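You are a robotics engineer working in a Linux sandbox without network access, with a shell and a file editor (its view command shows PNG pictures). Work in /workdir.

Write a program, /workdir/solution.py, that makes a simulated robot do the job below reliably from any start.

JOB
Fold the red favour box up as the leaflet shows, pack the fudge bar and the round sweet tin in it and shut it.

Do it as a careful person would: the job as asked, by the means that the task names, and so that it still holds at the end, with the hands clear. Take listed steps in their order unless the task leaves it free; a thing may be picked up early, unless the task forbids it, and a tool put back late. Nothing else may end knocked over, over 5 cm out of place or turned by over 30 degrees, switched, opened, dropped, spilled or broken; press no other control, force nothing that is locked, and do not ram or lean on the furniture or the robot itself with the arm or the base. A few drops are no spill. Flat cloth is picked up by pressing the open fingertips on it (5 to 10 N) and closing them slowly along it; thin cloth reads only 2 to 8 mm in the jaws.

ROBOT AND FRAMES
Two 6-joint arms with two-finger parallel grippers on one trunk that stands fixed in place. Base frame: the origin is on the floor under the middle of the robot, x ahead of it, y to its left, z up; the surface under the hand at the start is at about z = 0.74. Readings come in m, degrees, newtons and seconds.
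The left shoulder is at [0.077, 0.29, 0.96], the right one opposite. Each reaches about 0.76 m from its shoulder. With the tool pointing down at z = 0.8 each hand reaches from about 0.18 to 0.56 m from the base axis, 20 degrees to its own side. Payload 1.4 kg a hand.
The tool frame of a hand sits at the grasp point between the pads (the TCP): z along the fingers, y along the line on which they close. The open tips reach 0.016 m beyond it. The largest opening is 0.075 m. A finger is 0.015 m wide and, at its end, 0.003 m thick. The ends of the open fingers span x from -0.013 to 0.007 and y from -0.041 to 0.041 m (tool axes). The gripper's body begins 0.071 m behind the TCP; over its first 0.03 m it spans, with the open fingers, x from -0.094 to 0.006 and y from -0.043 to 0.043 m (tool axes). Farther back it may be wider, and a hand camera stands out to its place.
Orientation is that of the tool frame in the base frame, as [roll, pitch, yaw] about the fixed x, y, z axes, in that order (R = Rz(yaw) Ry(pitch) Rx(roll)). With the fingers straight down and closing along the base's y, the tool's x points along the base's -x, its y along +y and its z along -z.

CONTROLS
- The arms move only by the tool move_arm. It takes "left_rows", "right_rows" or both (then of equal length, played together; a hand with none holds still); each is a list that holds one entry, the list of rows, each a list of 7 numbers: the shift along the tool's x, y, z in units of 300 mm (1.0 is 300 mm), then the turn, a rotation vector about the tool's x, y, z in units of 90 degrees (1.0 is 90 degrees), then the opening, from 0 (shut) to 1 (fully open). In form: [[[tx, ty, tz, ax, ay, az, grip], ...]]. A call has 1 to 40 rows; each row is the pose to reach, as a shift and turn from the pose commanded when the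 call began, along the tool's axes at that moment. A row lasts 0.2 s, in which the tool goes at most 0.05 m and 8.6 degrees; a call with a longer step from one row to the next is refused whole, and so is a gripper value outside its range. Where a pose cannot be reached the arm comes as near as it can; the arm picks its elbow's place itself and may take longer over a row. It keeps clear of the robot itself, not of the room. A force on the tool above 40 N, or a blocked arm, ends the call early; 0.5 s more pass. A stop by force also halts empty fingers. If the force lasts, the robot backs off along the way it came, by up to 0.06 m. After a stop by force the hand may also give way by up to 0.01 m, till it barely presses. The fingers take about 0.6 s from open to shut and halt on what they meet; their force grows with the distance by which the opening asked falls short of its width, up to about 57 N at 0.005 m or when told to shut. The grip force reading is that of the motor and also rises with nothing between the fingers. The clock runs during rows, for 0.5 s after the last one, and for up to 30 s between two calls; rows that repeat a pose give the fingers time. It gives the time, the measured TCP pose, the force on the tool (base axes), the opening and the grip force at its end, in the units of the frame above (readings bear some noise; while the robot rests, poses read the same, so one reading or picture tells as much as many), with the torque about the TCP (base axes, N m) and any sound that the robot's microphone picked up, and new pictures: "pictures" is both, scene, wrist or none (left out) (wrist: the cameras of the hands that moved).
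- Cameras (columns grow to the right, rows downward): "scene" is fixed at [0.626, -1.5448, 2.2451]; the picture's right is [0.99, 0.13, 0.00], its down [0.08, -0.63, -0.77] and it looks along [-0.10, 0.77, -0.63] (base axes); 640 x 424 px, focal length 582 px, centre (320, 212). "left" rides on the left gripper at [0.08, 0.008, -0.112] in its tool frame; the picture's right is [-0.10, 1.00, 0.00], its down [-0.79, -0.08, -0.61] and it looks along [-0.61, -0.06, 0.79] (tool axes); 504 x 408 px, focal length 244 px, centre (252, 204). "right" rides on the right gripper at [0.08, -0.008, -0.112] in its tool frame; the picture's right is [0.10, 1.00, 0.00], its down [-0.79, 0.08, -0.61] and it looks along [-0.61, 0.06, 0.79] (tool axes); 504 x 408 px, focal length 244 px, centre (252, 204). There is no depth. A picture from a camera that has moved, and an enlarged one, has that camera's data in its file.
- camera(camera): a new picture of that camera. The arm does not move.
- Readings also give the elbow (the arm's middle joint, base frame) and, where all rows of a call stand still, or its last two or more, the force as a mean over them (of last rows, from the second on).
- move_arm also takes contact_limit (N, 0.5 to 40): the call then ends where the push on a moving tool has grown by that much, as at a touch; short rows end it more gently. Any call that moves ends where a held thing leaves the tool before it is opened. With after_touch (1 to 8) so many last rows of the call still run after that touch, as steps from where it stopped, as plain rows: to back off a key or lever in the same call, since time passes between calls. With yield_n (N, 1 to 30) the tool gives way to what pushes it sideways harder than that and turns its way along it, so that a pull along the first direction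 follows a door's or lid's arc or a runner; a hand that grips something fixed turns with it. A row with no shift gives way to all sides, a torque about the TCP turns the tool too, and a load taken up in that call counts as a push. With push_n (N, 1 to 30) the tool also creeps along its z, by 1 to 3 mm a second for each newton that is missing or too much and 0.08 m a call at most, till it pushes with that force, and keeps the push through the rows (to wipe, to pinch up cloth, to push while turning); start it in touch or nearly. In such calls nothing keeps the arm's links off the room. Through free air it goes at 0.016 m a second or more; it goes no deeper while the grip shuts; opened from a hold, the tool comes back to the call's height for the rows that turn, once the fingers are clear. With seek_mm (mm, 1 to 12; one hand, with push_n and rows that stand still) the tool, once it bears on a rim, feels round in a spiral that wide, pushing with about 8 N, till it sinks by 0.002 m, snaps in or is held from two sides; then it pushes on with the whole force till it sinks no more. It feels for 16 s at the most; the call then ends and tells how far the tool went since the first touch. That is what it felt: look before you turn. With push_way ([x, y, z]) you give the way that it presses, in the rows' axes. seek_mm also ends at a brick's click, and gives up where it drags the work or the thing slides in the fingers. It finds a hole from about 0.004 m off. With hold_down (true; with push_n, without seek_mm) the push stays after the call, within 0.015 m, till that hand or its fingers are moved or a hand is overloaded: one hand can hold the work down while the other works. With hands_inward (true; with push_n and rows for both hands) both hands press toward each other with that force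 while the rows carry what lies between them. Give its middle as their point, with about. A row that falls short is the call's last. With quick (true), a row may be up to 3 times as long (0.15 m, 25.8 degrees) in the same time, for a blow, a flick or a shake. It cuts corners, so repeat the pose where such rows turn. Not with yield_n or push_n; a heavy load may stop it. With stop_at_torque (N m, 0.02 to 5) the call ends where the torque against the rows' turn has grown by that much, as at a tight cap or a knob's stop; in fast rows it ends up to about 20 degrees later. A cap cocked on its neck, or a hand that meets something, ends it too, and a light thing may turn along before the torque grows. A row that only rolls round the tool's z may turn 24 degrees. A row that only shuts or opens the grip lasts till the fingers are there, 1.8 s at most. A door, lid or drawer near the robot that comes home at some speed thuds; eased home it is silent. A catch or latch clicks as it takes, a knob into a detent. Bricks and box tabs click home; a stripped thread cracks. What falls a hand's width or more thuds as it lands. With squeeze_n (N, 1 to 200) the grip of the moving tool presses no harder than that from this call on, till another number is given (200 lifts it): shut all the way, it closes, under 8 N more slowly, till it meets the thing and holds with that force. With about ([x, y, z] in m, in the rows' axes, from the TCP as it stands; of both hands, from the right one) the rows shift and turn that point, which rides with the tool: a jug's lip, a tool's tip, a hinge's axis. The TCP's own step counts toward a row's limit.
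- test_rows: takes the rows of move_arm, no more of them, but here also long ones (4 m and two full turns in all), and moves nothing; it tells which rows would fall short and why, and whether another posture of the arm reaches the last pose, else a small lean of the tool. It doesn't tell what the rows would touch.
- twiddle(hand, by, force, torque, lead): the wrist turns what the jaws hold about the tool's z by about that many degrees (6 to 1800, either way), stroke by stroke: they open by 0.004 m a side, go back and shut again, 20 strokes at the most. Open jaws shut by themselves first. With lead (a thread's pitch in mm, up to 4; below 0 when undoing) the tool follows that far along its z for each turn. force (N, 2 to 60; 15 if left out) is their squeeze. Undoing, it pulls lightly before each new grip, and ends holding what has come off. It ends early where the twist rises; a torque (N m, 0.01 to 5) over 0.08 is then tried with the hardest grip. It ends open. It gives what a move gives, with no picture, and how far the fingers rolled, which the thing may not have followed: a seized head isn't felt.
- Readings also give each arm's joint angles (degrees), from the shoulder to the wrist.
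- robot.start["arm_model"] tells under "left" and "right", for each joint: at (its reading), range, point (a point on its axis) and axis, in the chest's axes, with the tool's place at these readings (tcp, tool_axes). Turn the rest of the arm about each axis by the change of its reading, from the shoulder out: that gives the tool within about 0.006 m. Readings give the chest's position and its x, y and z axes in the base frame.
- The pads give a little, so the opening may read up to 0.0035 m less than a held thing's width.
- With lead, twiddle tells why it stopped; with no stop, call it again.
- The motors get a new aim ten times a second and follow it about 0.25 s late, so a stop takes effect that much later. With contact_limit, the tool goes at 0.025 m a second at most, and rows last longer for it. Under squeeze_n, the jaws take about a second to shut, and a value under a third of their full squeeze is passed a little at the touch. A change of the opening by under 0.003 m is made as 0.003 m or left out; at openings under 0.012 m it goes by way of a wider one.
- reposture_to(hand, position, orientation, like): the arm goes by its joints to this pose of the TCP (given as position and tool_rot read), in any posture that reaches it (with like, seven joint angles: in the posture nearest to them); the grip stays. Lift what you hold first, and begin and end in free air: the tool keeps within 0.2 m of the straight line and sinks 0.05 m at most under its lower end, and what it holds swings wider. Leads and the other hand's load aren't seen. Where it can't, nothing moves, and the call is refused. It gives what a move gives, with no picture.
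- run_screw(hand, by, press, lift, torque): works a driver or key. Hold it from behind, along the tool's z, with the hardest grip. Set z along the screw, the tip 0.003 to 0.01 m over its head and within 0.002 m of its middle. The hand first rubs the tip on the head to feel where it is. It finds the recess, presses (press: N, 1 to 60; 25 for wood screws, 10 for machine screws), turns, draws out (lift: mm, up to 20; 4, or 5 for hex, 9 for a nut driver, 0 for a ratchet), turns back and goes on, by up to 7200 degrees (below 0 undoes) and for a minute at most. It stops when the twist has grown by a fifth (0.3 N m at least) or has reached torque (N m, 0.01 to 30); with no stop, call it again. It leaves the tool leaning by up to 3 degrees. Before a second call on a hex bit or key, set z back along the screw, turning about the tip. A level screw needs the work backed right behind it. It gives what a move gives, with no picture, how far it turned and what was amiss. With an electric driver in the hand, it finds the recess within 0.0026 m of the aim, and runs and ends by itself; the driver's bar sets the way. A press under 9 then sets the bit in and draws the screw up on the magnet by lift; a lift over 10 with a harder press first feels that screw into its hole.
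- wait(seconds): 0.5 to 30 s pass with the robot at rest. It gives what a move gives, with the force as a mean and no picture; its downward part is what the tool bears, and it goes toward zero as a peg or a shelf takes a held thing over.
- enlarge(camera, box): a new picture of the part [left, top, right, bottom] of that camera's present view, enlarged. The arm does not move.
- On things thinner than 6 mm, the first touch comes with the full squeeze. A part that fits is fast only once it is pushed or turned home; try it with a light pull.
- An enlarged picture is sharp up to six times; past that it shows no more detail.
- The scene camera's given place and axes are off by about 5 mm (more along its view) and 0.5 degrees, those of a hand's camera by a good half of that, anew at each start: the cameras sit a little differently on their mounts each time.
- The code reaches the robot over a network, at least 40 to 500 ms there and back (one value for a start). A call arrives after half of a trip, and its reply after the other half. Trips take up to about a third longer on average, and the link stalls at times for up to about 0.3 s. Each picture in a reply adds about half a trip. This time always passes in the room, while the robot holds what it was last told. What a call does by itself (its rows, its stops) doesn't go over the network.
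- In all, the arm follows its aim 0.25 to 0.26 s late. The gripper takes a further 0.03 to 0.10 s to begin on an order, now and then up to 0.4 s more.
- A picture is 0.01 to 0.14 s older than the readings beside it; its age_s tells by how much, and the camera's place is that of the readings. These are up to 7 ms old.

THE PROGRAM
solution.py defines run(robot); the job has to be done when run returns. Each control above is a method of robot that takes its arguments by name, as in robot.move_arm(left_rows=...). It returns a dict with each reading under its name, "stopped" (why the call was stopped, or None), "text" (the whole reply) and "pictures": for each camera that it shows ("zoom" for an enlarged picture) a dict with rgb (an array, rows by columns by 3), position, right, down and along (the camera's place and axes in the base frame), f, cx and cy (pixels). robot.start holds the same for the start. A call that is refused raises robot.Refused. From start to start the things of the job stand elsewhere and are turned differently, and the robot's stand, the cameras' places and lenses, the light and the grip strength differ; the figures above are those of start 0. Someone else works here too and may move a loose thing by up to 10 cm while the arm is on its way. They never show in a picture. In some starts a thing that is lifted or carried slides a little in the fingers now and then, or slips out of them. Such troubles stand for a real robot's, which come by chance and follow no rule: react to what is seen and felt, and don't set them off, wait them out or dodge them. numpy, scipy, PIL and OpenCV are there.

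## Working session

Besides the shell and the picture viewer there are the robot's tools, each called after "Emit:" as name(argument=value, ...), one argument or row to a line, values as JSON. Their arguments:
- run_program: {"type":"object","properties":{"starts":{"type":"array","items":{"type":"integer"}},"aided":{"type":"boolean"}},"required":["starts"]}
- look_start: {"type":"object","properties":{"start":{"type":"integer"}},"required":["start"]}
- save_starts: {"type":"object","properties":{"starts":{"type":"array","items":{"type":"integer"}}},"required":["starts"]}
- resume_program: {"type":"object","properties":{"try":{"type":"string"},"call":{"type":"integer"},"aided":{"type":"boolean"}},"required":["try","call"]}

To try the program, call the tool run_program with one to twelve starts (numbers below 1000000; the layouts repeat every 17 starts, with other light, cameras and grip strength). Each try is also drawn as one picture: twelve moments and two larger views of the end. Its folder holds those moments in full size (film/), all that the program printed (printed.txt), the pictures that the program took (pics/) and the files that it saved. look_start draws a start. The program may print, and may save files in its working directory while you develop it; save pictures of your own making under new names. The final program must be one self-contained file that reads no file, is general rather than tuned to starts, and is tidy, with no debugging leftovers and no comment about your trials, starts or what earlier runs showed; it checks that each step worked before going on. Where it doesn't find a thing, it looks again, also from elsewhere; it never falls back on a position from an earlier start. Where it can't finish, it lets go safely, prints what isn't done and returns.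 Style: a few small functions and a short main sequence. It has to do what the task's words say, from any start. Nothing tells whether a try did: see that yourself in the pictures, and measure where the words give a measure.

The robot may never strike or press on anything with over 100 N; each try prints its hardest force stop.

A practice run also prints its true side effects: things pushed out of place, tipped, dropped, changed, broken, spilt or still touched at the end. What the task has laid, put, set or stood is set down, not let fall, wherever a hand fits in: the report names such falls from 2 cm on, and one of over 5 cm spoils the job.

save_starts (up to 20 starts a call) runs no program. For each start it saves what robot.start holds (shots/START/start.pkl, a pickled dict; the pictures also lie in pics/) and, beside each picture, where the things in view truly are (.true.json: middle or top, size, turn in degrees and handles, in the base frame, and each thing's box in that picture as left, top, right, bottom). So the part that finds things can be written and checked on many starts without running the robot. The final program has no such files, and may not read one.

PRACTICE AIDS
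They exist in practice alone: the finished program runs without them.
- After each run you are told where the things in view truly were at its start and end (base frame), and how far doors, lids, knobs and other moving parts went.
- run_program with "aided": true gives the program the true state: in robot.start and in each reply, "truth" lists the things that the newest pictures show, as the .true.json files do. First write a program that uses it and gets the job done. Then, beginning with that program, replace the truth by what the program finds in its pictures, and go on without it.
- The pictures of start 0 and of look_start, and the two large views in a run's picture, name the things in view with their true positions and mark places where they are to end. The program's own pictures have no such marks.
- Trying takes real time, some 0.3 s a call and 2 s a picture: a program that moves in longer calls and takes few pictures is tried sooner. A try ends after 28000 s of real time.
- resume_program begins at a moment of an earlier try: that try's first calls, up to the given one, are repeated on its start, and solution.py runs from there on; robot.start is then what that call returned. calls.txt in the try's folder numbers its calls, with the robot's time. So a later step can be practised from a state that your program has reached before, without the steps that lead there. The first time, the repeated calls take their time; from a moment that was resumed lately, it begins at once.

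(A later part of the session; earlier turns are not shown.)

```bash
cd /workdir/dev; cat src/g_*.py
```

```text
# ---------------------------------------------------------------- the leaflet's steps

SLANT = unit(np.array([-32.0, 0, -33]))
SPRUNG_BACK = {"front wall": 77, "back wall": 63}

# Where the arms can do each step: the box's least and greatest x, y and yaw, then places (mm) that the hands need.
PINCH_ZONE = (0.345, 0.04, -88), (0.395, 0.26, -25), (-145, -70, 60), (-60, -130, 100), (70, -155, 110)
BACK_ZONE = (0.35, -0.06, -93), (0.365, 0.18, -87), (-200, -125, 115)
SIDE_ZONE = (0.345, -0.06, -93), (0.365, 0.2, -87), (290, 0, 25), (-290, 0, 25), (420, 0, 130), (-420, 0, 130)
WING_ZONE = (0.365, 0.04, -79), (0.385, 0.15, -73), (-330, 60, 190)
TUCK_ZONE = (0.39, 0.18, -91), (0.405, 0.205, -87)
ASIDE_ZONE = (0.33, 0.2, -91), (0.35, 0.22, -80)
SHUT_ZONE = (0.365, 0, -49), (0.415, 0.13, -42), (0, 200, 120), (20, -220, 40)


def ratchet_front(arm):
    """One finger pins the floor by the front crease; the other drags the wall's rim up as the hand rolls."""
    def pinch(width, jaws, down=0, above=0, roll=-2.5):
        pad = np.array([0.004, width / 2, TIP])
        hand = pose(mm(-60, -7, 1.4 + above), roll * X) @ hand_at((0, 0, 0), (-sin(15), 0, -cos(15)), X, pad)
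        return Step(arm.rig.hinge("front wall") @ hand, jaws, -down * Z, pad - 0.0075 * Y * (roll < 0))

    approach(arm, pinch(JAWS, JAWS, above=50))
    arm.move(pinch(JAWS, JAWS, above=6), pace=0.012)
    arm.trim()
    down = arm.bear_down(pinch(JAWS, JAWS), 18)
    arm.grip_lightly(pinch(0.068, 0.049, down), 7)
    arm.move(*[pinch(0.068, 0.049, down + 6)] * 3, squeeze_n=16)
    arm.move(*(pinch(arm.width, 0.049, down + 6, roll=roll) for roll in (-1, 1, 6, 25, 47)))
    arm.move(pinch(JAWS, JAWS, down - 10, roll=47), pinch(JAWS, JAWS, down - 18, roll=47), pinch(JAWS, JAWS, above=50), squeeze_n=200)
    arm.rig.expect({"front wall": max(15, arm.rig.angle("front wall") + 7)})
    arm.rig.look()


def scoop_front(arm):
    """Get one finger under the lifted front wall, and rise with its rim as the closing jaws lever it up."""
    def scoop(angle, depth, jaws, roll=-15, out=0):
        rim = pose(mm(-60, 65 * cos(angle) + out, 65 * sin(angle)), roll * X)
        hand = hand_at((0, 0, 0), (-sin(15), 0, -cos(15)), X, (0, -jaws / 2, TIP - depth / 1000))
        return Step(arm.rig.hinge("front wall") @ rim @ hand, jaws)

    start = arm.rig.angle("front wall")
    depth = min(30, 65 * sin(start) - 4)
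    arm.travel(scoop(start, -30, JAWS, -4, 9))
    arm.move(scoop(start, depth, JAWS, -8, 9))
    arm.rig.expect({"front wall": 35})
    arm.move(*(scoop(angle, depth, 0.002 + depth / 1000 * sin(75 - angle) / cos(75 - angle)) for angle in np.linspace(start, 51, 4)),
             *(scoop(angle, depth + deeper, 0) for angle, deeper in ((54, 0), (77, 2), (77, 2))), pace=0.005)
    settle(arm)


def overfold_front(arm):
    bend_front(arm, (90, 3), (115, 5), (136, 5))
    arm.rig.call("wait", seconds=2)
    bend_front(arm, (110, 0), (82, 0))
    settle(arm)
    arm.rig.look()


def fold_front_wall(rig):
    arm = rig.left
    if rig.angle("front wall") < 50:
        stand_by(rig.right, 0.36)
        drag(arm, PINCH_ZONE)
        for _ in range(7):
            if rig.angle("front wall") < 26:
                ratchet_front(arm)
        require(rig, "front wall", 20)
        scoop_front(arm)
        bend_front(arm, (82, 3))
    hold(arm)
    carry(arm, BACK_ZONE)
    overfold_front(arm)
    let_go(arm)


def lift_floor(arm):
    """Start the back crease: with the back wall pinned, swing the floor up by the front wall."""
    def swung(angle):
        return rig.panels({"back wall": angle, "front wall": 82 - angle**2 / 110}, crease @ spin(X, -angle) @ inv(crease))

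    rig = arm.rig
    hold(arm)
    crease, grasp = rig.hinge("back wall"), inv(rig.panels()["front wall"]) @ arm.goal
    pin(arm.other, [(92, 90)], swung(np.array([0, 76])))
    arm.move(*(Step(swung(angle)["front wall"] @ grasp, 0, 3 * swung(angle)["floor"][:3, 2]) for angle in (20, 40, 60, 78, 78)),
             *(Step(swung(angle)["front wall"] @ grasp) for angle in (55, 36)))
    arm.other.move(Step(arm.other.tool), Step(pose(0.06 * Z) @ arm.other.tool))
    rig.expect({"back wall": 28})
    with suppress(Failed):
        arm.move(*(Step(swung(angle)["front wall"] @ grasp) for angle in (18, 0)), pace=0.01)
    overfold_front(arm)
    require(rig, "back wall", 15)


def fold_back_wall(rig):
    """The open right jaws take the tuck flap between them and, with the floor pinned, turn the back wall over."""
    def fork(angle, give=9, off=0, x=62):
        panels = rig.panels({"back wall": angle, "lid": give})
        place, ahead = apply(panels["tuck flap"], mm(x, 290, -2 - off)), panels["tuck flap"][:3, 2]
        return one_finger(place, ahead, JAWS, give / 5 * ahead, panels, 35)._replace(touching=not off)

    if rig.angle("back wall") < 15:
        carry(rig.left, BACK_ZONE)
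        lift_floor(rig.left)
    carry(rig.left, BACK_ZONE)
    pin(rig.right, [(140, 0)])
    let_go(rig.left)
    pin(rig.left, [(-100, -8), (-100, 0), (-100, 10)], rig.panels({"front wall": range(68, 85, 4), "back wall": range(98, 123, 6), "lid": 9}))
    start, rest = rig.angle("back wall"), 61
    steps = approach(rig.right, fork(start, 0, 27, 120), fork(start, 0, 27), *map(fork, np.linspace(start + 12, 120, 8)),
                     fork(105, 6), fork(90, 2), fork(74, 0), fork(rest, 0, 35), fork(rest, 0, 35, 125))
    rig.expect({"back wall": rest})
    rig.right.move(*steps[:-5])
    rig.call("wait", seconds=2)
    rig.right.move(*steps[-5:])
    rig.left.move(Step(rig.left.tool))
    take_hold(rig.right)
    stand_by(rig.left)
    require(rig, "back wall", 48)


def fold_ears(arm):
    for end, y, front in (("back", 102, 92), ("front", -92, 82)):
        ear = f"{arm.hand} {end} ear"
        if arm.rig.angle(ear) < 74:
            hold(arm.other, front)
            sweep(arm, ear, (155 * arm.side, y), 172, 2)
            require(arm.rig, ear, 72)


def fold_all_ears(rig):
    carry(rig.right, SIDE_ZONE)
    for arm in rig.arms:
        fold_ears(arm)


def flap(arm, outer, top, inner):
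    """The angles of the three creases of a side flap, and of the ears that it pushes in."""
    ears = {f"{arm.hand} {end} ear": 90 for end in ("front", "back") if outer > 70}
    return {f"{arm.hand} outer wall": outer, f"{arm.hand} wall top": top, f"{arm.hand} inner wall": inner} | ears


def raise_flap(arm):
    rig = arm.rig
    hold(arm.other, 75)
    steps = [Step(tips_at(apply(rig.box, mm(x * arm.side, 0, z))), panels=rig.panels(flap(arm, *angles)))
             for x, z, angles in ((268, 14, (0, 0, 0)), (192, 14, (30, 4, 3)), (188, 40, (34, 8, 7)))]
    steps += [pushing(rig, f"{arm.hand} inner wall", (x * arm.side, 0), flap(arm, *angles), push, off)
              for x, angles, push, off in ((200, (42, 6, 5), 1, 0), (203, (60, 7, 6), 1.5, 0), (205, (78, 8, 7), 2, 0),
                                           (205, (96, 10, 8), 2.5, 0), (205, (70, 3, 2), 0, 0), (205, (42, 0, 0), 0, 8))]
    steps = approach(arm, *steps)
    slip_under(arm, steps[:2], 13 if rig.locked else 9)
    rig.expect(flap(arm, 42, 2, 1))
    arm.move(*steps[2:], pace=0.012)
    rig.look()
    require(rig, f"{arm.hand} outer wall", 28)


def prop_walls(rig):
    """Stand the front and the back wall upright, and keep them so with the fingers' slanted edges on their left ears."""
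    def bar(angle, push=0, above=0, raised=11):
        """One edge on the back ear, with its wall at this angle, and the other this far up over the front ear."""
        place = apply(inv(rig.box) @ rig.panels({"back wall": angle})["left back ear"], mm(-132, 127.5, 0))
        radial = unit((place - mm(0, 66.5, 0)) * (0, 1, 1))
        force = (push > 0) * np.cross(X, radial) * resistance(rig, "back wall", angle) / 0.068 - push * radial
        hand = pose(place + above * Z, -raised * X) @ hand_at((0, 0, 0), (sin(50), 0, -cos(50)), X, mm(-30, -40.5, -11))
        return Step(rig.box @ hand, JAWS, rig.box[:3, :3] @ force, mm(-30, -37.5, -11))

    arm = rig.left
    hold(rig.right, 91)
    approach(arm, bar(rig.angle("back wall"), above=0.02))
    arm.trim()
    start = rig.angle("back wall")
    arm.move(bar(start, 0, 0.003), bar(start, 10), bar(start / 2 + 46, 12), bar(93, 14), bar(92, 15, raised=0),
             bar(92, raised=0)._replace(force=-30 * Z, point=mm(-30, 0, -11)), pace=0.005)
    let_go(rig.right)
    rig.expect({"front wall": 89, "back wall": 90, "right outer wall": rig.angle("right outer wall")})
    rig.look()
    for crease, least in (("front wall", 83), ("back wall", 83), ("right outer wall", 25)):
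        require(rig, crease, least)


def roll_flap(arm):
    """The leading finger rolls the inner wall over the ears while the other backs the outer wall; then the jaws nip both."""
    rig, inner, out = arm.rig, f"{arm.hand} inner wall", arm.side * arm.rig.box[:3, 0]
    now, steps = [rig.angle(crease) for crease in flap(arm, 0, 0, 0)], []
    for x, off, angles, jaws, inward, down, tolerance in (
            (216, 12, now, 0, 0, 0, 70), (214, 0, (58, 10, 8), 0.02, 2, 0, 60), (213, 0, (78, 20, 12), 0.06, 2, 1, 45),
            (212, 0, (91, 50, 12), JAWS, 2, 2, 30), (211, 0, (91, 76, 13), JAWS, 2, 3, 20),
            (212, 0, (91, 95, 25), JAWS, 1, 3, 0), (214, 0, (90, 95, 48), 0.058, 0, 3, 0)):
        panels = rig.panels(flap(arm, *np.maximum(angles, now)))
        place = apply(panels[inner], mm(x * arm.side, 0, -1.4 - off))
        steps.append(one_finger(place, out, jaws, -inward * out - down * Z, panels, tolerance))
    for x, z, angle, jaws, down in ((82, 27, 62, 0.035, 3), (84, 10, 72, 0.026, 3), (84, 10, 72, 0.026, 0), (100, 12, 90, 0.01, 0)):
        place = apply(rig.box, mm(x * arm.side, 0, z))
        steps.append(one_finger(place, out, jaws, -down * Z, rig.panels(flap(arm, 90, 90, angle))))
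    *steps, (nip, *_) = approach(arm, *steps)
    rig.expect(flap(arm, 48, 45, 55))
    arm.move(*steps, pace=0.012)
    arm.move(Step(nip), Step(nip))
    if arm.width > 0.0105:
        arm.move(Step(nip, 0.026), *steps[-2:], Step(nip), Step(nip))
    stroke_down(arm)
    arm.move(Step(arm.tool))
    arm.move(Step(arm.tool, 0.02), *(Step(pose(up * Z) @ nip, 0.045) for up in (0.01, 0.08)), squeeze_n=200)


def stroke_down(arm):
    """Bear down on the nipped double wall and ease the grip till it slips, which draws the tabs into their slots."""
    grip = arm.tool
    for squeeze in (30, 22, 22, 16, 16, 11, 6):
        if arm.rig.clicks >= 2:
            break
        with suppress(Failed):
            arm.move(*[Step(pose((arm.tool - grip)[2, 3] * Z) @ grip, 0, -32 * Z)] * 3, squeeze_n=squeeze)


def flatten_top(arm):
    """Press the top of the double wall flat with the fingers' slanted edges."""
    box = arm.rig.box
    slants, edge = ATTITUDES[:, :3, :3] @ SLANT @ box[:3, :3], mm(-18, 0, 1)
    attitudes = ATTITUDES[(arm.side * slants[:, 0] > 0.5) & (abs(slants[:, 2] - 0.15) < 0.15)]
    tops = pose(apply(box, mm(101 * arm.side, 0, 70))) @ attitudes @ pose(-edge)
    above, top = approach(arm, Step(pose(0.02 * Z) @ tops), Step(tops, 0, -10 * Z, edge, touching=True, holding=True))
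    arm.trim()
    arm.move(top._replace(force=-5 * Z), top, top._replace(force=-25 * Z))
    arm.move(Step(arm.tool), above)


def fold_side(arm):
    """Raise the outer wall on this hand's side, roll the inner wall over the ears and seat its tabs."""
    rig, outer = arm.rig, f"{arm.hand} outer wall"
    if not rig.clicks:
        carry(arm.other, SIDE_ZONE)
        if rig.angle(outer) < 28:
            fold_ears(arm)
            raise_flap(arm)
        if rig.locked or rig.angle(outer) > 80:
            hold(arm.other, 90)
        else:
            prop_walls(rig)
        roll_flap(arm)
    rig.lock([*flap(arm, 90, 90, 90), "front wall", "back wall"])
    flatten_top(arm)
    if not rig.clicks:
        rig.expect(flap(arm, 90, 90, 90) | flap(arm, 48, 45, 55) | (SPRUNG_BACK if arm is rig.right else {}))
        raise Failed(f"the tabs of the {arm.hand} inner wall have not clicked home")
    rig.clicks = 0


def fold_wing(arm):
    rig, wing = arm.rig, f"{arm.hand} lid wing"
    carry(arm.other, WING_ZONE if arm is rig.left else TUCK_ZONE)
    hold(arm.other)
    if rig.angle(wing) < 30:
        twist(arm, wing, (130 * arm.side, 205), 98)
    for _ in range(2):
        if rig.angle(wing) < 82:
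            sweep(arm, wing, (141 * arm.side, 195), 178, 8)
    require(rig, wing, 70)


def fold_tuck(rig):
    carry(rig.left, TUCK_ZONE)
    hold(rig.left)
    twist(rig.right, "tuck flap", (72, 297), 108)
    require(rig, "tuck flap", 40)


def closing_force(rig, place, torque, radial):
    """The force at this place that turns the lid with this torque and also pushes toward its hinge."""
    arm = (apply(inv(rig.box), place) - mm(0, 66.5, 65)) * (0, 1, 1)
    return rig.box[:3, :3] @ (np.cross(X, arm) * torque / (arm @ arm) - radial * unit(arm)) * (radial > 0)


def lower_lid(arm):
    """Bend the lid forward, so that it rests low enough for the jaws to span its tuck flap."""
    rig, at, tuck = arm.rig, (0, 277), arm.rig.angle("tuck flap")
    steps = [pushing(rig, "tuck flap", at, off=15)]
    for lid, give, radial in ((0, 3, 3), (12, 8, 4), (25, 6, 3), (35, 4, 2), (45, 4, 2), (54, 4, 2)):
        step = pushing(rig, "tuck flap", at, {"lid": max(lid, rig.angle("lid")), "tuck flap": tuck + give})
        steps.append(step._replace(force=closing_force(rig, apply(step.pose[0], TIP * Z), 0.35, radial)))
    steps += [pushing(rig, "tuck flap", at, {"lid": lid}, off=off) for lid, off in ((40, 0), (25, 3), (20, 15))]
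    steps = approach(arm, *steps)
    rig.expect({"lid": 28})
    arm.move(*steps, pace=0.012)
    rig.look()
    require(rig, "lid", 15)


def brace(arm):
    """Stand the shut fingers on the table behind the box, with their flank against the top of the back wall."""
    rig, back, fingers = arm.rig, arm.rig.box[:3, 1], BALL_SIDE != 0
    poses = tips_at(-CARD / 2 * Z)
    balls = apply(poses, BALL_CENTRE[fingers]) - np.outer(BALL_RADIUS[fingers], Y)
    flanks = balls[np.arange(len(poses)), (balls[..., 1] + (balls[..., 2] > 0.066)).argmin(1)]
    poses[:, :2, 3] += mm(10, 66) - flanks[:, :2]
    poses = rig.box @ poses[(flanks[:, 2] > 0.04) & (apply(poses, TIP * Z)[:, 1] > 0.076)]
    stand, = arm.plan(Step(poses, 0, -10 * Z, panels=rig.panels(moved=pose(-0.01 * back)), touching=True))
    *near, stand = approach(arm, *(stand._replace(pose=pose(out * back + up * Z) @ stand.pose, force=0 * Z)
                                   for out, up in ((0.02, 0.02), (0.008, 0.006), (0, 0.005), (0, 0))))
    arm.move(*near)
    arm.trim()
    arm.bear_down(stand, 20)
    return near[0]


def shut_lid(rig):
    """One finger curls the tuck flap in while the other holds the lid's edge; they lead it into the box and press it home."""
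    arm, tuck = rig.right, rig.angle("tuck flap")

    def cage(lid, tuck, radial, jaws, slope, off=0):
        panels = rig.panels({"lid": lid, "tuck flap": tuck})
        place = apply(panels["tuck flap"], mm(20, 292.7, -1.4 - off))
        toward = rig.box[:3, :3] @ (0, cos(slope), sin(slope))
        return one_finger(place, toward, jaws, closing_force(rig, place, 0.2, radial), panels)

    def press(lid, tuck, down, jaws, slope, off=0):
        panels = rig.panels({"lid": lid, "tuck flap": tuck})
        toward = rig.box[:3, :3] @ (0, -cos(slope), -sin(slope))
        return one_finger(apply(panels["lid"], mm(20, 224, -1.4 - off)), toward, jaws, -down * Z, panels)

    if rig.angle("lid") < 20:
        lower_lid(arm)
    lid = rig.angle("lid")
    steps = [cage(*row) for row in ((lid, tuck, 0, 0.05, 35, 15), (lid, tuck, 1, 0.05, 35), (38, tuck + 8, 2, 0.05, 25),
                                    (41, 85, 6, 0.05, 25), (43, 105, 7, 0.042, 25), (45, 126, 8, 0.03, 25),
                                    (58, 126, 8, 0.032, 31), (73, 118, 8, 0.038, 37))]
    steps += [press(*row) for row in ((75, 101, 3, 0.045, 22), (78, 98, 3, 0.055, 5), (90, 90, 5, 0.06, 0),
                                      (90, 90, 14, 0.06, 0), (90, 90, 0, 0.06, 0), (90, 90, 0, 0.06, 0, 40))]
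    steps = approach(arm, *steps)
    arm.move(*steps[:3], pace=0.008)
    rig.expect({"lid": 38, "tuck flap": tuck + 8})
    clear = brace(rig.left)
    arm.move(*steps[3:5], pace=0.008)
    arm.trim()
    rig.expect({"lid": 90, "tuck flap": 90})
    arm.move(*steps[5:12], pace=0.008)
    arm.move(*steps[12:])
    rig.left.move(Step(rig.left.tool), clear)
    for hand in rig.arms:
        stand_by(hand)
    rig.look()
    require(rig, "lid", 84)
```

```bash
cd /workdir/dev; cat src/f_*.py src/e_*.py
```

```text
# ---------------------------------------------------------------- handling card

def rest_after(angle):
    """Where a crease comes to rest once it has been bent this far."""
    return 0.6 * (angle - 22)


def resistance(rig, crease, angle):
    """The torque that it takes to hold a crease at this angle."""
    corners = apply(inv(PANELS[crease].hinge), PANELS[crease].outline)
    length = np.ptp(corners[abs(corners[:, 1]) < 1e-4, 0])
    return 4.5 * length * np.radians(np.clip(angle - rig.angle(crease) + 4, 0, 20))


def pushing(rig, panel, at, angles=None, push=0, off=0):
    """The shut fingertips on, or `off` mm from, a panel's outer face, at this place of the flat blank (mm)."""
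    panels = rig.panels(angles)
    return Step(tips_at(apply(panels[panel], mm(*at, -1.4 - off))), force=push * panels[panel][:3, 2], panels=panels)


def clamping(rig, panel, at, angles=None, jaws=0, back=0):
    """The jaws round a panel, with the tips at this place of the flat blank (mm) or drawn back from it."""
    panels = rig.panels(angles)
    poses = panels[panel] @ tips_at(mm(*at, 0), closing_along(Z)) @ pose(-back * Z)
    return Step(poses, jaws, panels=panels, touching=True, holding=True)


def one_finger(place, toward, jaws, force, panels, tolerance=0):
    """One fingertip of the open jaws at this place and the other one in this direction."""
    attitudes = closing_along(toward, tolerance)
    poses = tips_at(place, attitudes) @ pose(np.outer(np.sign(attitudes[:, :3, 1] @ toward) * jaws / 2, Y))
    return Step(poses, jaws, force, panels=panels, touching=not tolerance)


def require(rig, crease, least):
    if rig.angle(crease) < least:
        raise Failed(f"the {crease} is not folded far enough")


def settle(arm):
    """The front wall lies between the pads: move the box and the wall to match."""
    rig = arm.rig
    if not 0.001 < arm.width < 0.005:
        raise Failed(f"the {arm.hand} hand has not got the front wall")
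    hinge = rig.hinge("front wall")
    tool = inv(hinge) @ arm.tool
    normal, along = Y if rig.locked else tool[:3, 1] * np.sign(tool[1, 1]), tool[0, 3] * X
    shift = pose(along + (tool[:3, 3] - along) @ normal / normal[1] * Y, bearing(-normal[0], normal[1]) * Z)
    rig.expect_box(hinge @ shift @ pose(-along) @ inv(hinge) @ rig.box)
    rig.tracker.state[slot("front wall")] = 90 + np.degrees(np.arcsin(normal[2]))
    rig.bent.discard("front wall")
    arm.preload, arm.aim, arm.has_box = arm.preload + arm.aim - arm.joints, arm.joints, True


def bend_front(arm, *stops):
    """Turn the held front wall to each of these angles, pressing down with the force given for it."""
    rig, hinge = arm.rig, arm.rig.hinge("front wall")
    grasp = inv(hinge @ spin(X, rig.angle("front wall"))) @ arm.goal
    arm.move(*(Step(hinge @ spin(X, angle) @ grasp, force=-down * Z) for angle, down in stops))
    rig.tracker.state[slot("front wall")] = stops[-1][0]


def let_go(arm):
    """Open the jaws and draw the hand back along its fingers."""
    if arm.has_box:
        tool, arm.has_box = arm.tool, False
        if "front wall" not in arm.rig.known:
            arm.rig.expect({"front wall": 75})
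        arm.move(Step(tool), Step(tool, 0.04), Step(tool @ pose(-0.055 * Z), 0.04))


def take_hold(arm):
    """Grip the front wall at this hand's end."""
    rig = arm.rig
    rig.look()
    y, slant = (-104, 52) if rig.locked and arm is rig.left else (-98, 62)
    grip = clamping(rig, "front wall", (55 * arm.side, y), {"front wall": max(rig.angle("front wall"), 72)}, 0.046)
    cameras = bearing(*(grip.pose[:, :3, 0] @ grip.panels["front wall"][:3, :2] * (arm.side, 1)).T)
    grip = grip._replace(pose=grip.pose[abs(cameras - slant) < 5])
    above, grip = approach(arm, grip._replace(pose=grip.pose @ pose(-0.06 * Z)), grip)
    arm.move(above, grip, Step(grip.pose))
    settle(arm)


def hold(arm, angle=82):
    """Have this hand alone hold the box by its front wall, and that wall, if still free, at this angle."""
    if not arm.has_box:
        let_go(arm.other)
        stand_by(arm.other)
        take_hold(arm)
    bend_front(arm, (arm.rig.known.get("front wall", angle), 12))


def crowding(rig, places, hands=(), lift=np.eye(4)):
    """How badly the box, and hands at these points of its frame (mm), would lack room at each x, y and yaw."""
    card = np.concatenate([apply(inv(rig.box) @ T, RIMS[name][0][::3]) for name, T in rig.panels().items()])
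    poses = on_table(*places.T) @ lift
    gaps = [rig.room.gap(apply(poses, card), 0.017), *(rig.room.gap(apply(poses, mm(hand)), 0.005) for hand in hands)]
    gaps += [rig.room.to_edge[cell_of(apply(poses, 0.8 * PANELS["floor"].outline))]]
    return sum(((0.03 - gap.min(1)).clip(0) / 0.011)**3 for gap in gaps)


def free_place(rig, low, high, *hands):
    """An x, y and yaw for the box, in or near this range, that is close by and has room for hands at these points."""
    here, slack = rig.tracker.state[SLIDE], np.array([0.03, 0.05, 16])
    places = np.r_[[here], RANDOM.uniform(low - slack, high + slack, (5000, 3))]
    costs = crowding(rig, places, hands) + norm((places - places.clip(low, high)) / (0.01, 0.02, 5), axis=1)**2
    return places[(costs + norm((places - here) / (0.1, 0.1, 30), axis=1) + 0.5 * (places != here).any(1)).argmin()]


def box_is_at(rig, place, slack=1):
    return (abs(place - rig.tracker.state[SLIDE]) < np.multiply(slack, (0.008, 0.01, 3))).all()


def way_to(rig, place, lifts):
    """Poses that lead the box to this x, y and yaw past the things round it, with the first of these lifts that will do."""
    here = rig.tracker.state[SLIDE]
    detours = RANDOM.normal(0, 0.3 * norm((place - here) / (1, 1, 250)), (600, 3)).clip(-0.08, 0.08)
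    turns = (here + place) / 2 + detours * (1, 1, 250)
    ways = np.r_[np.linspace(here, turns, 6), np.linspace(turns, place, 6)[1:]]
    strides = norm(np.diff(ways, axis=0) / (0.01, 0.01, 2.5), axis=2)
    costs = [60 * rank + sum(stride * (0.1 * stride + crowding(rig, places, [(0, -125, 115)], lift))
                             for stride, places in zip(strides, ways[1:-1])) for rank, lift in enumerate(lifts)]
    rank, best = divmod(np.argmin(costs), len(turns))
    return on_table(*ways[:, best].T) @ lifts[rank]


def tipping(holder, tilt):
    """The move, in its own frame, that tips the box about its edge on the holding hand's side."""
    edge = 245 if holder.rig.angle(f"{holder.hand} outer wall") < 20 else 108
    pivot = pose(mm(holder.side * edge, 0, 0))
    return pose(0.002 * Z) @ pivot @ spin(Y, holder.side * tilt) @ inv(pivot)


def gliding(arm, place, ahead):
    """Poses with the fingertips at this place in which friction along this way neither lifts them nor digs them in."""
    poses = tips_at(place, ATTITUDES[ATTITUDES[:, 2, 2] < -cos(50)])
    links = link_poses(arm.hand, joints_for(arm.hand, poses))
    up, along = (joint_torques(links, place, force) / np.sqrt(STIFFNESS) for force in (Z, ahead))
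    return poses[abs((up * along).sum(1)) < 0.6 * (up * up).sum(1)]


def drag(arm, zone):
    """Slide the flat blank into this zone under the fingertips. It lags behind them, and turns like a trailer."""
    rig, place, inertia = arm.rig, free_place(arm.rig, *zone), 0.033
    spots = mm(*[(x, y, 1.4) for x, y in ((0, 55), *product((-70, 70), (-30, 100, 225)), (-150, 0), (150, 0))] * 3)
    shares = np.repeat((1, 0.6, 0.3), len(spots) // 3)[:, None]
    for slack in np.linspace(1.5, 3, 8):
        if box_is_at(rig, place, slack):
            return
        starts, goals = apply(rig.box, spots), apply(on_table(*place), spots)
        levers, strokes = starts - starts[0], shares * (goals - starts)
        turns = np.degrees(np.cross(levers, strokes)[:, 2] / (inertia + norm(levers, axis=1)**2))
        boxes = pose(starts + strokes) @ spin(Z, turns) @ pose(-starts) @ rig.box
        awkward = np.maximum(abs(norm(starts - FOOT[arm.hand], axis=1) - 0.47) - 0.11, 0.27 - starts[:, 0]).clip(0)
        costs = crowding(rig, np.c_[boxes[:, :2, 3], turn_of(rig.box)[2] + turns]) + awkward / 0.001
        best = (costs + norm(apply(boxes, spots) - goals, axis=2).mean(1) / 0.003).argmin()
        stroke, ahead = strokes[best], unit(strokes[best])
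        hands = gliding(arm, starts[best], ahead)
        _, *steps = approach(arm, Step(pose(0.03 * Z) @ hands),
                             *(Step(pose(shift) @ hands, 0, 7 * ahead - 15 * Z, holding=True) for shift in (0 * Z, stroke + 0.007 * ahead)))
        rig.expect_box(boxes[best])
        arm.move(Step(steps[0].pose), Step(steps[0].pose, 0, -12 * Z), *steps, Step(steps[1].pose),
                 Step(pose(0.06 * Z) @ steps[1].pose), pace=0.012)
        rig.look()
    raise Failed("the box does not follow the hand")


def carry(arm, zone):
    """Take the box by its front wall to a free place in this zone; once its walls are locked, just off the table."""
    rig, place = arm.rig, free_place(arm.rig, *zone)
    for _ in range(3):
        if not box_is_at(rig, place):
            hold(arm)
            stand_by(arm.other)
            way = way_to(rig, place, [pose(0.006 * Z * ("left outer wall" in rig.locked)), tipping(arm, 7)])
            grasp = inv(rig.box) @ arm.goal
            rig.expect_box(way[-1])
            arm.move(*(Step(T @ grasp) for T in way))
            arm.move(Step(pose(0.001 * Z) @ rig.box @ grasp), pace=0.005)
            settle(arm)
            hold(arm)
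            rig.look()
    if not box_is_at(rig, place, 3):
        raise Failed("the box does not follow the hand")


def sweep(arm, crease, at, far, press):
    """Fold a panel over to this angle with the shut fingertips, press it there with this force, and let it spring back."""
    rig, start, rest = arm.rig, arm.rig.angle(crease), rest_after(far)
    lever = apply(inv(PANELS[crease].hinge), mm(*at, 0))[1]
    swaying = {} if rig.locked else {"lid": (0, 14, 28)}
    stops = [(angle, resistance(rig, crease, angle) / lever, 0) for angle in np.linspace(start, far, 2 + int((far - start) / 22))]
    stops = [(start, 0, 15), *stops, (far, press, 0), ((far + rest) / 2, 0, 3), (rest, 0, 10)]
    steps = approach(arm, *(pushing(rig, crease, at, {crease: angle} | swaying, push, off) for angle, push, off in stops))
    rig.expect({crease: rest})
    arm.move(*steps)
    rig.look()


def twist(arm, crease, at, far):
    """Take a panel in the jaws and turn it about its crease to this angle, which spares the panel that bears it."""
    rig, rest = arm.rig, rest_after(far) + 4
    angles = [*np.linspace(rig.angle(crease), far, 6), (far + rest) / 2, rest]
    steps = [clamping(rig, crease, at, jaws=0.04, back=back) for back in (0.05, 0)]
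    steps += [clamping(rig, crease, at, {crease: angle}) for angle in angles]
    steps += [clamping(rig, crease, at, {crease: rest}, 0.03, back) for back in (0, 0.055)]
    steps = approach(arm, *steps)
    arm.move(*steps[:3])
    if not 0.001 < arm.width < 0.005:
        arm.move(*steps[1::-1])
        raise Failed(f"the {arm.hand} hand has not got the {crease}")
    rig.expect({crease: rest})
    arm.move(*steps[3:])
    rig.look()


def slip_under(arm, steps, tilt):
    """Make these steps while the other hand tips the box by this angle."""
    box, level = arm.rig.box, arm.other.goal
    arm.other.move(Step(box @ tipping(arm.other, tilt) @ inv(box) @ level))
    if arm.other.width > CARD + 0.0005:
        raise Failed("the box has slipped in the fingers")
    arm.move(*steps, pace=0.012)
    arm.other.move(Step(pose(0.003 * Z) @ level), pace=0.005)


def pin(arm, spots, panels=None):
    """Press the card down at one of these spots (mm), keeping clear of these poses of the panels."""
    poses = np.concatenate([tips_at(apply(arm.rig.box, mm(*spot, 1.4))) for spot in spots])
    down, = arm.begin(Step(pose(0.035 * Z) @ poses), Step(poses, 0, -10 * Z, panels=panels, holding=True))
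    arm.bear_down(down, 24)


# ---------------------------------------------------------------- the robot as a whole

SCENE_SIZE = np.array([640, 424])
SIGHT = np.array([0, -sin(19), cos(19)])


def camera_of(picture):
    axes = Rotation.from_matrix(np.stack([picture["right"], picture["down"], picture["along"]], 1))
    return pose(picture["position"], axes.as_rotvec(degrees=True))


def slot(crease):
    return ANGLES.start + CREASES.index(crease)


class Rig:
    """The robot with its two arms and what it knows of the box and the room."""

    def __init__(self, robot):
        self.robot, self.readings, self.clicks = robot, dict(robot.start), 0
        self.left, self.right = self.arms = Arm(self, "left"), Arm(self, "right")
        mounts = {camera: camera_of(picture) for camera, picture in robot.start["pictures"].items()}
        self.tracker = Tracker(mounts | {arm.hand: inv(arm.reading()) @ mounts[arm.hand] for arm in self.arms})
        self.known, self.bent, self.trusted = dict.fromkeys(CREASES, 0), set(), set()
        self.room, self.unpacked, self.scene_focal = Room(), list(GOODS), robot.start["pictures"]["scene"]["f"]
        self.expect_box(on_table(0.35, 0, 0))

    def call(self, control, **arguments):
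        try:
            reply = getattr(self.robot, control)(**arguments)
        except self.robot.Refused as refusal:
            raise Failed(f"the robot refused a call ({refusal})") from refusal
        self.readings.update(reply)
        self.clicks += str(reply.get("heard")).count("click")
        return reply

    @property
    def box(self):
        return on_table(*self.tracker.state[SLIDE])

    @property
    def locked(self):
        return {crease for crease, angle in self.known.items() if angle}

    def angle(self, crease):
        return self.tracker.state[slot(crease)]

    def panels(self, angles=None, moved=np.eye(4)):
        """The poses of the panels as they are, or as they would be with some creases at other angles."""
        return panel_poses(moved @ self.box, [(angles or {}).get(crease, self.angle(crease)) for crease in CREASES])

    def hinge(self, crease):
        """The crease's frame: x along it, y over the unfolded panel, z the way that it folds."""
        return self.panels()[PANELS[crease].parent] @ PANELS[crease].hinge

    def expect_box(self, T):
        self.tracker.state[SLIDE] = *T[:2, 3], turn_of(T)[2]

    def expect(self, angles):
        """Note that these creases are being bent and should come to rest near these angles."""
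        for crease, angle in angles.items():
            self.known.pop(crease, None)
            self.bent |= {crease, PANELS[crease].parent} & (CREASES - self.known.keys())
            self.tracker.state[slot(crease)] = angle

    def lock(self, creases):
        """Note that these creases are now fixed at right angles."""
        for crease in creases:
            self.known[crease] = self.tracker.state[slot(crease)] = 90
            self.bent.discard(crease)

    def view(self, camera, span=0.32):
        if camera == "scene":
            x, y, z = apply(inv(self.tracker.mounts[camera]) @ self.box, (0, 0.05, 0.06))
            corners = np.array([(x - span, y - 0.75 * span), (x + span, y + 0.75 * span)]) * self.scene_focal / z
            window = (corners + SCENE_SIZE / 2).clip(0, SCENE_SIZE)
            picture = self.call("enlarge", camera=camera, box=window.astype(int).ravel().tolist())["pictures"]["zoom"]
        else:
            picture = self.call("camera", camera=camera)["pictures"][camera]
        view = View(camera, picture, {arm.hand: (arm.joints, arm.width) for arm in self.arms})
        self.tracker.hide_robot(view)
        return view

    def sight(self, name, centre, reach):
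        view = self.view("right")
        self.room.locate(name, view, self.tracker.camera(view, self.tracker.state), centre, reach)

    def guess(self, views, far, turn, creases):
        """A rough state from a search for the box this far round, for a hand camera's tilt, and for these creases' angles."""
        state = self.tracker.search(views, self.tracker.state, SLIDE, (far, far, turn), far)
        for view in views[1:]:
            if view.camera not in self.trusted:
                state = self.tracker.search([view], state, ERRORS[view.camera].start + np.arange(9, 12), 10, 0.06)
        for crease in sorted(creases, key=slot):
            state = self.tracker.scan(views, state, crease)
        return state

    def look(self, span=0.32, far=0.14, turn=45):
        """Find the box and the angles of its creases anew, and return the views that bear them out."""
        views, tracker = [self.view(camera, span) for camera in ("scene", "left", "right")], self.tracker
        tracker.reset(SLIDE, (0.015, 0.015, 4))
        tracker.reset(TILT, (0.0004, 0.2, 0.15), (TABLE + CARD / 2, 0, 0))
        for crease in CREASES:
            tracker.reset([slot(crease)], 1.5 if crease in self.known else 5, self.known.get(crease))
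        for arm in self.arms:
            tracker.reset(JITTER[arm.hand], JITTER_SPREAD * (6 if arm.has_box or norm(arm.preload) > 2 else 1), 0)
        fits, free = [], CREASES - self.known.keys() | {"lid"}
        for search in ((0.006, 2, self.bent), (0.015, 5, free), (far, turn, free)):
            fits.append(tracker.fit(views, self.guess(views, *search)))
            if fits[-1].surplus(0.7) > 10:
                break
        fit = max(fits, key=Fit.surplus)
        if fit.surplus() < 15:
            raise Failed("the box is not to be seen")
        self.trusted |= {view.camera for view, good in zip(views, fit.found > 0.5 * fit.due + 15) if good}
        fitting = [view for view, good in zip(views, fit.found >= 0.4 * fit.due) if good]
        tracker.state, tracker.doubt, *_ = fit if fitting == views else tracker.fit(fitting, fit.state)
        self.bent.clear()
        return fitting


def watch(arm, place, target, roll=None, point=TIP * Z):
    """Take a point of the open hand to this place, with its camera on the target and, if given, its wrist near this roll."""
    poses = pose(place) @ ATTITUDES @ pose(-point)
    misses = np.degrees(np.arccos(unit(apply(inv(poses @ arm.rig.tracker.mounts[arm.hand]), target)) @ SIGHT))
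    if roll is not None:
        misses = np.maximum(misses, 0.8 * abs(joints_for(arm.hand, poses)[:, 5] - roll))
    poses, misses = poses[misses < 50], misses[misses < 50]
    costs = arm.strain(Step(poses, JAWS))[1].sum(0) + misses**2 / 10
    arm.begin(Step(poses[costs < costs.min(initial=IMPOSSIBLE) + 12], JAWS))


def viewpoint(arm, target, side, height):
    """A place this high over the table, short of the target as seen from the arm's foot or from so far to one side."""
    back = spin(Z, side)[:3, :3] @ unit((FOOT[arm.hand] - target) * (1, 1, 0))
    return np.maximum(target + 0.13 * back, (0.27, -1, TABLE + height))


def stand_by(arm, aside=0.24):
    """Take the hand out of the other's way, to where it sees the box."""
    box = arm.rig.box
    watch(arm, (0.3, box[1, 3] - 0.04 - aside * arm.side, 0.98), apply(box, (0, 0.02, 0.04)))


def confirm(rig):
    """Look again, and return the small shift that the box turns out to have from where it was thought to be."""
    before = rig.box
    rig.look()
    if norm(apply(rig.box, PANELS["floor"].outline) - apply(before, PANELS["floor"].outline), axis=1).max() > 0.018:
        raise Failed("the box has moved")
    return rig.box @ inv(before)


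def approach(arm, *steps):
    """Plan these steps, go to the first, look again, and return them all as they now lie."""
    steps = arm.plan(*steps)
    arm.travel(steps[0])
    shift = confirm(arm.rig)
    return [step._replace(pose=shift @ step.pose) for step in steps]


def locate(rig, name):
    """Find a thing on the table with the right hand's camera: from close by, or else from higher up and other sides."""
    arm, centre = rig.right, rig.room.things.get(name, rig.room.things["board"] @ pose(SIZES[name] * Z))[:3, 3]
    for side, height, reach in ((0, 0.13, 0.1), (0, 0.22, 0.2), (70, 0.2, 0.2), (-70, 0.2, 0.3)):
        with suppress(Failed):
            watch(arm, viewpoint(arm, centre, side, height), centre + 0.04 * Z)
            return rig.sight(name, centre, reach)
    raise Failed(f"the {name} is not to be seen")


def survey(rig):
    """Find the flat box, learn each arm's errors from several views of it, and draw a plan of the table."""
    def look_round(*ranges):
        for view in rig.look(0.7, *ranges):
            if view.camera in rig.trusted:
                rig.room.add(view, rig.tracker.camera(view, rig.tracker.state), rig.box)

    for arm in rig.arms:
        arm.synchronise()
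    look_round(0.35, 180)
    for arm in rig.arms:
        stand_by(arm)
    for arm, place, target in ((rig.left, (0.36, 0.1, 1.04), (0.5, 0.15, TABLE)), (rig.right, (0.3, -0.4, 1.02), (0.45, -0.4, TABLE))):
        middle = apply(rig.box, 0.04 * Y)
        for roll in (-55, 0, 55):
            watch(arm, viewpoint(arm, middle, -roll, 0.14), middle, roll)
            look_round()
        watch(arm, place + rig.box[1, 3] * Y, target + rig.box[1, 3] * Y)
        look_round()
        stand_by(arm)
    rig.room.survey(rig.panels())
    for name in reversed(GOODS):
        locate(rig, name)
```

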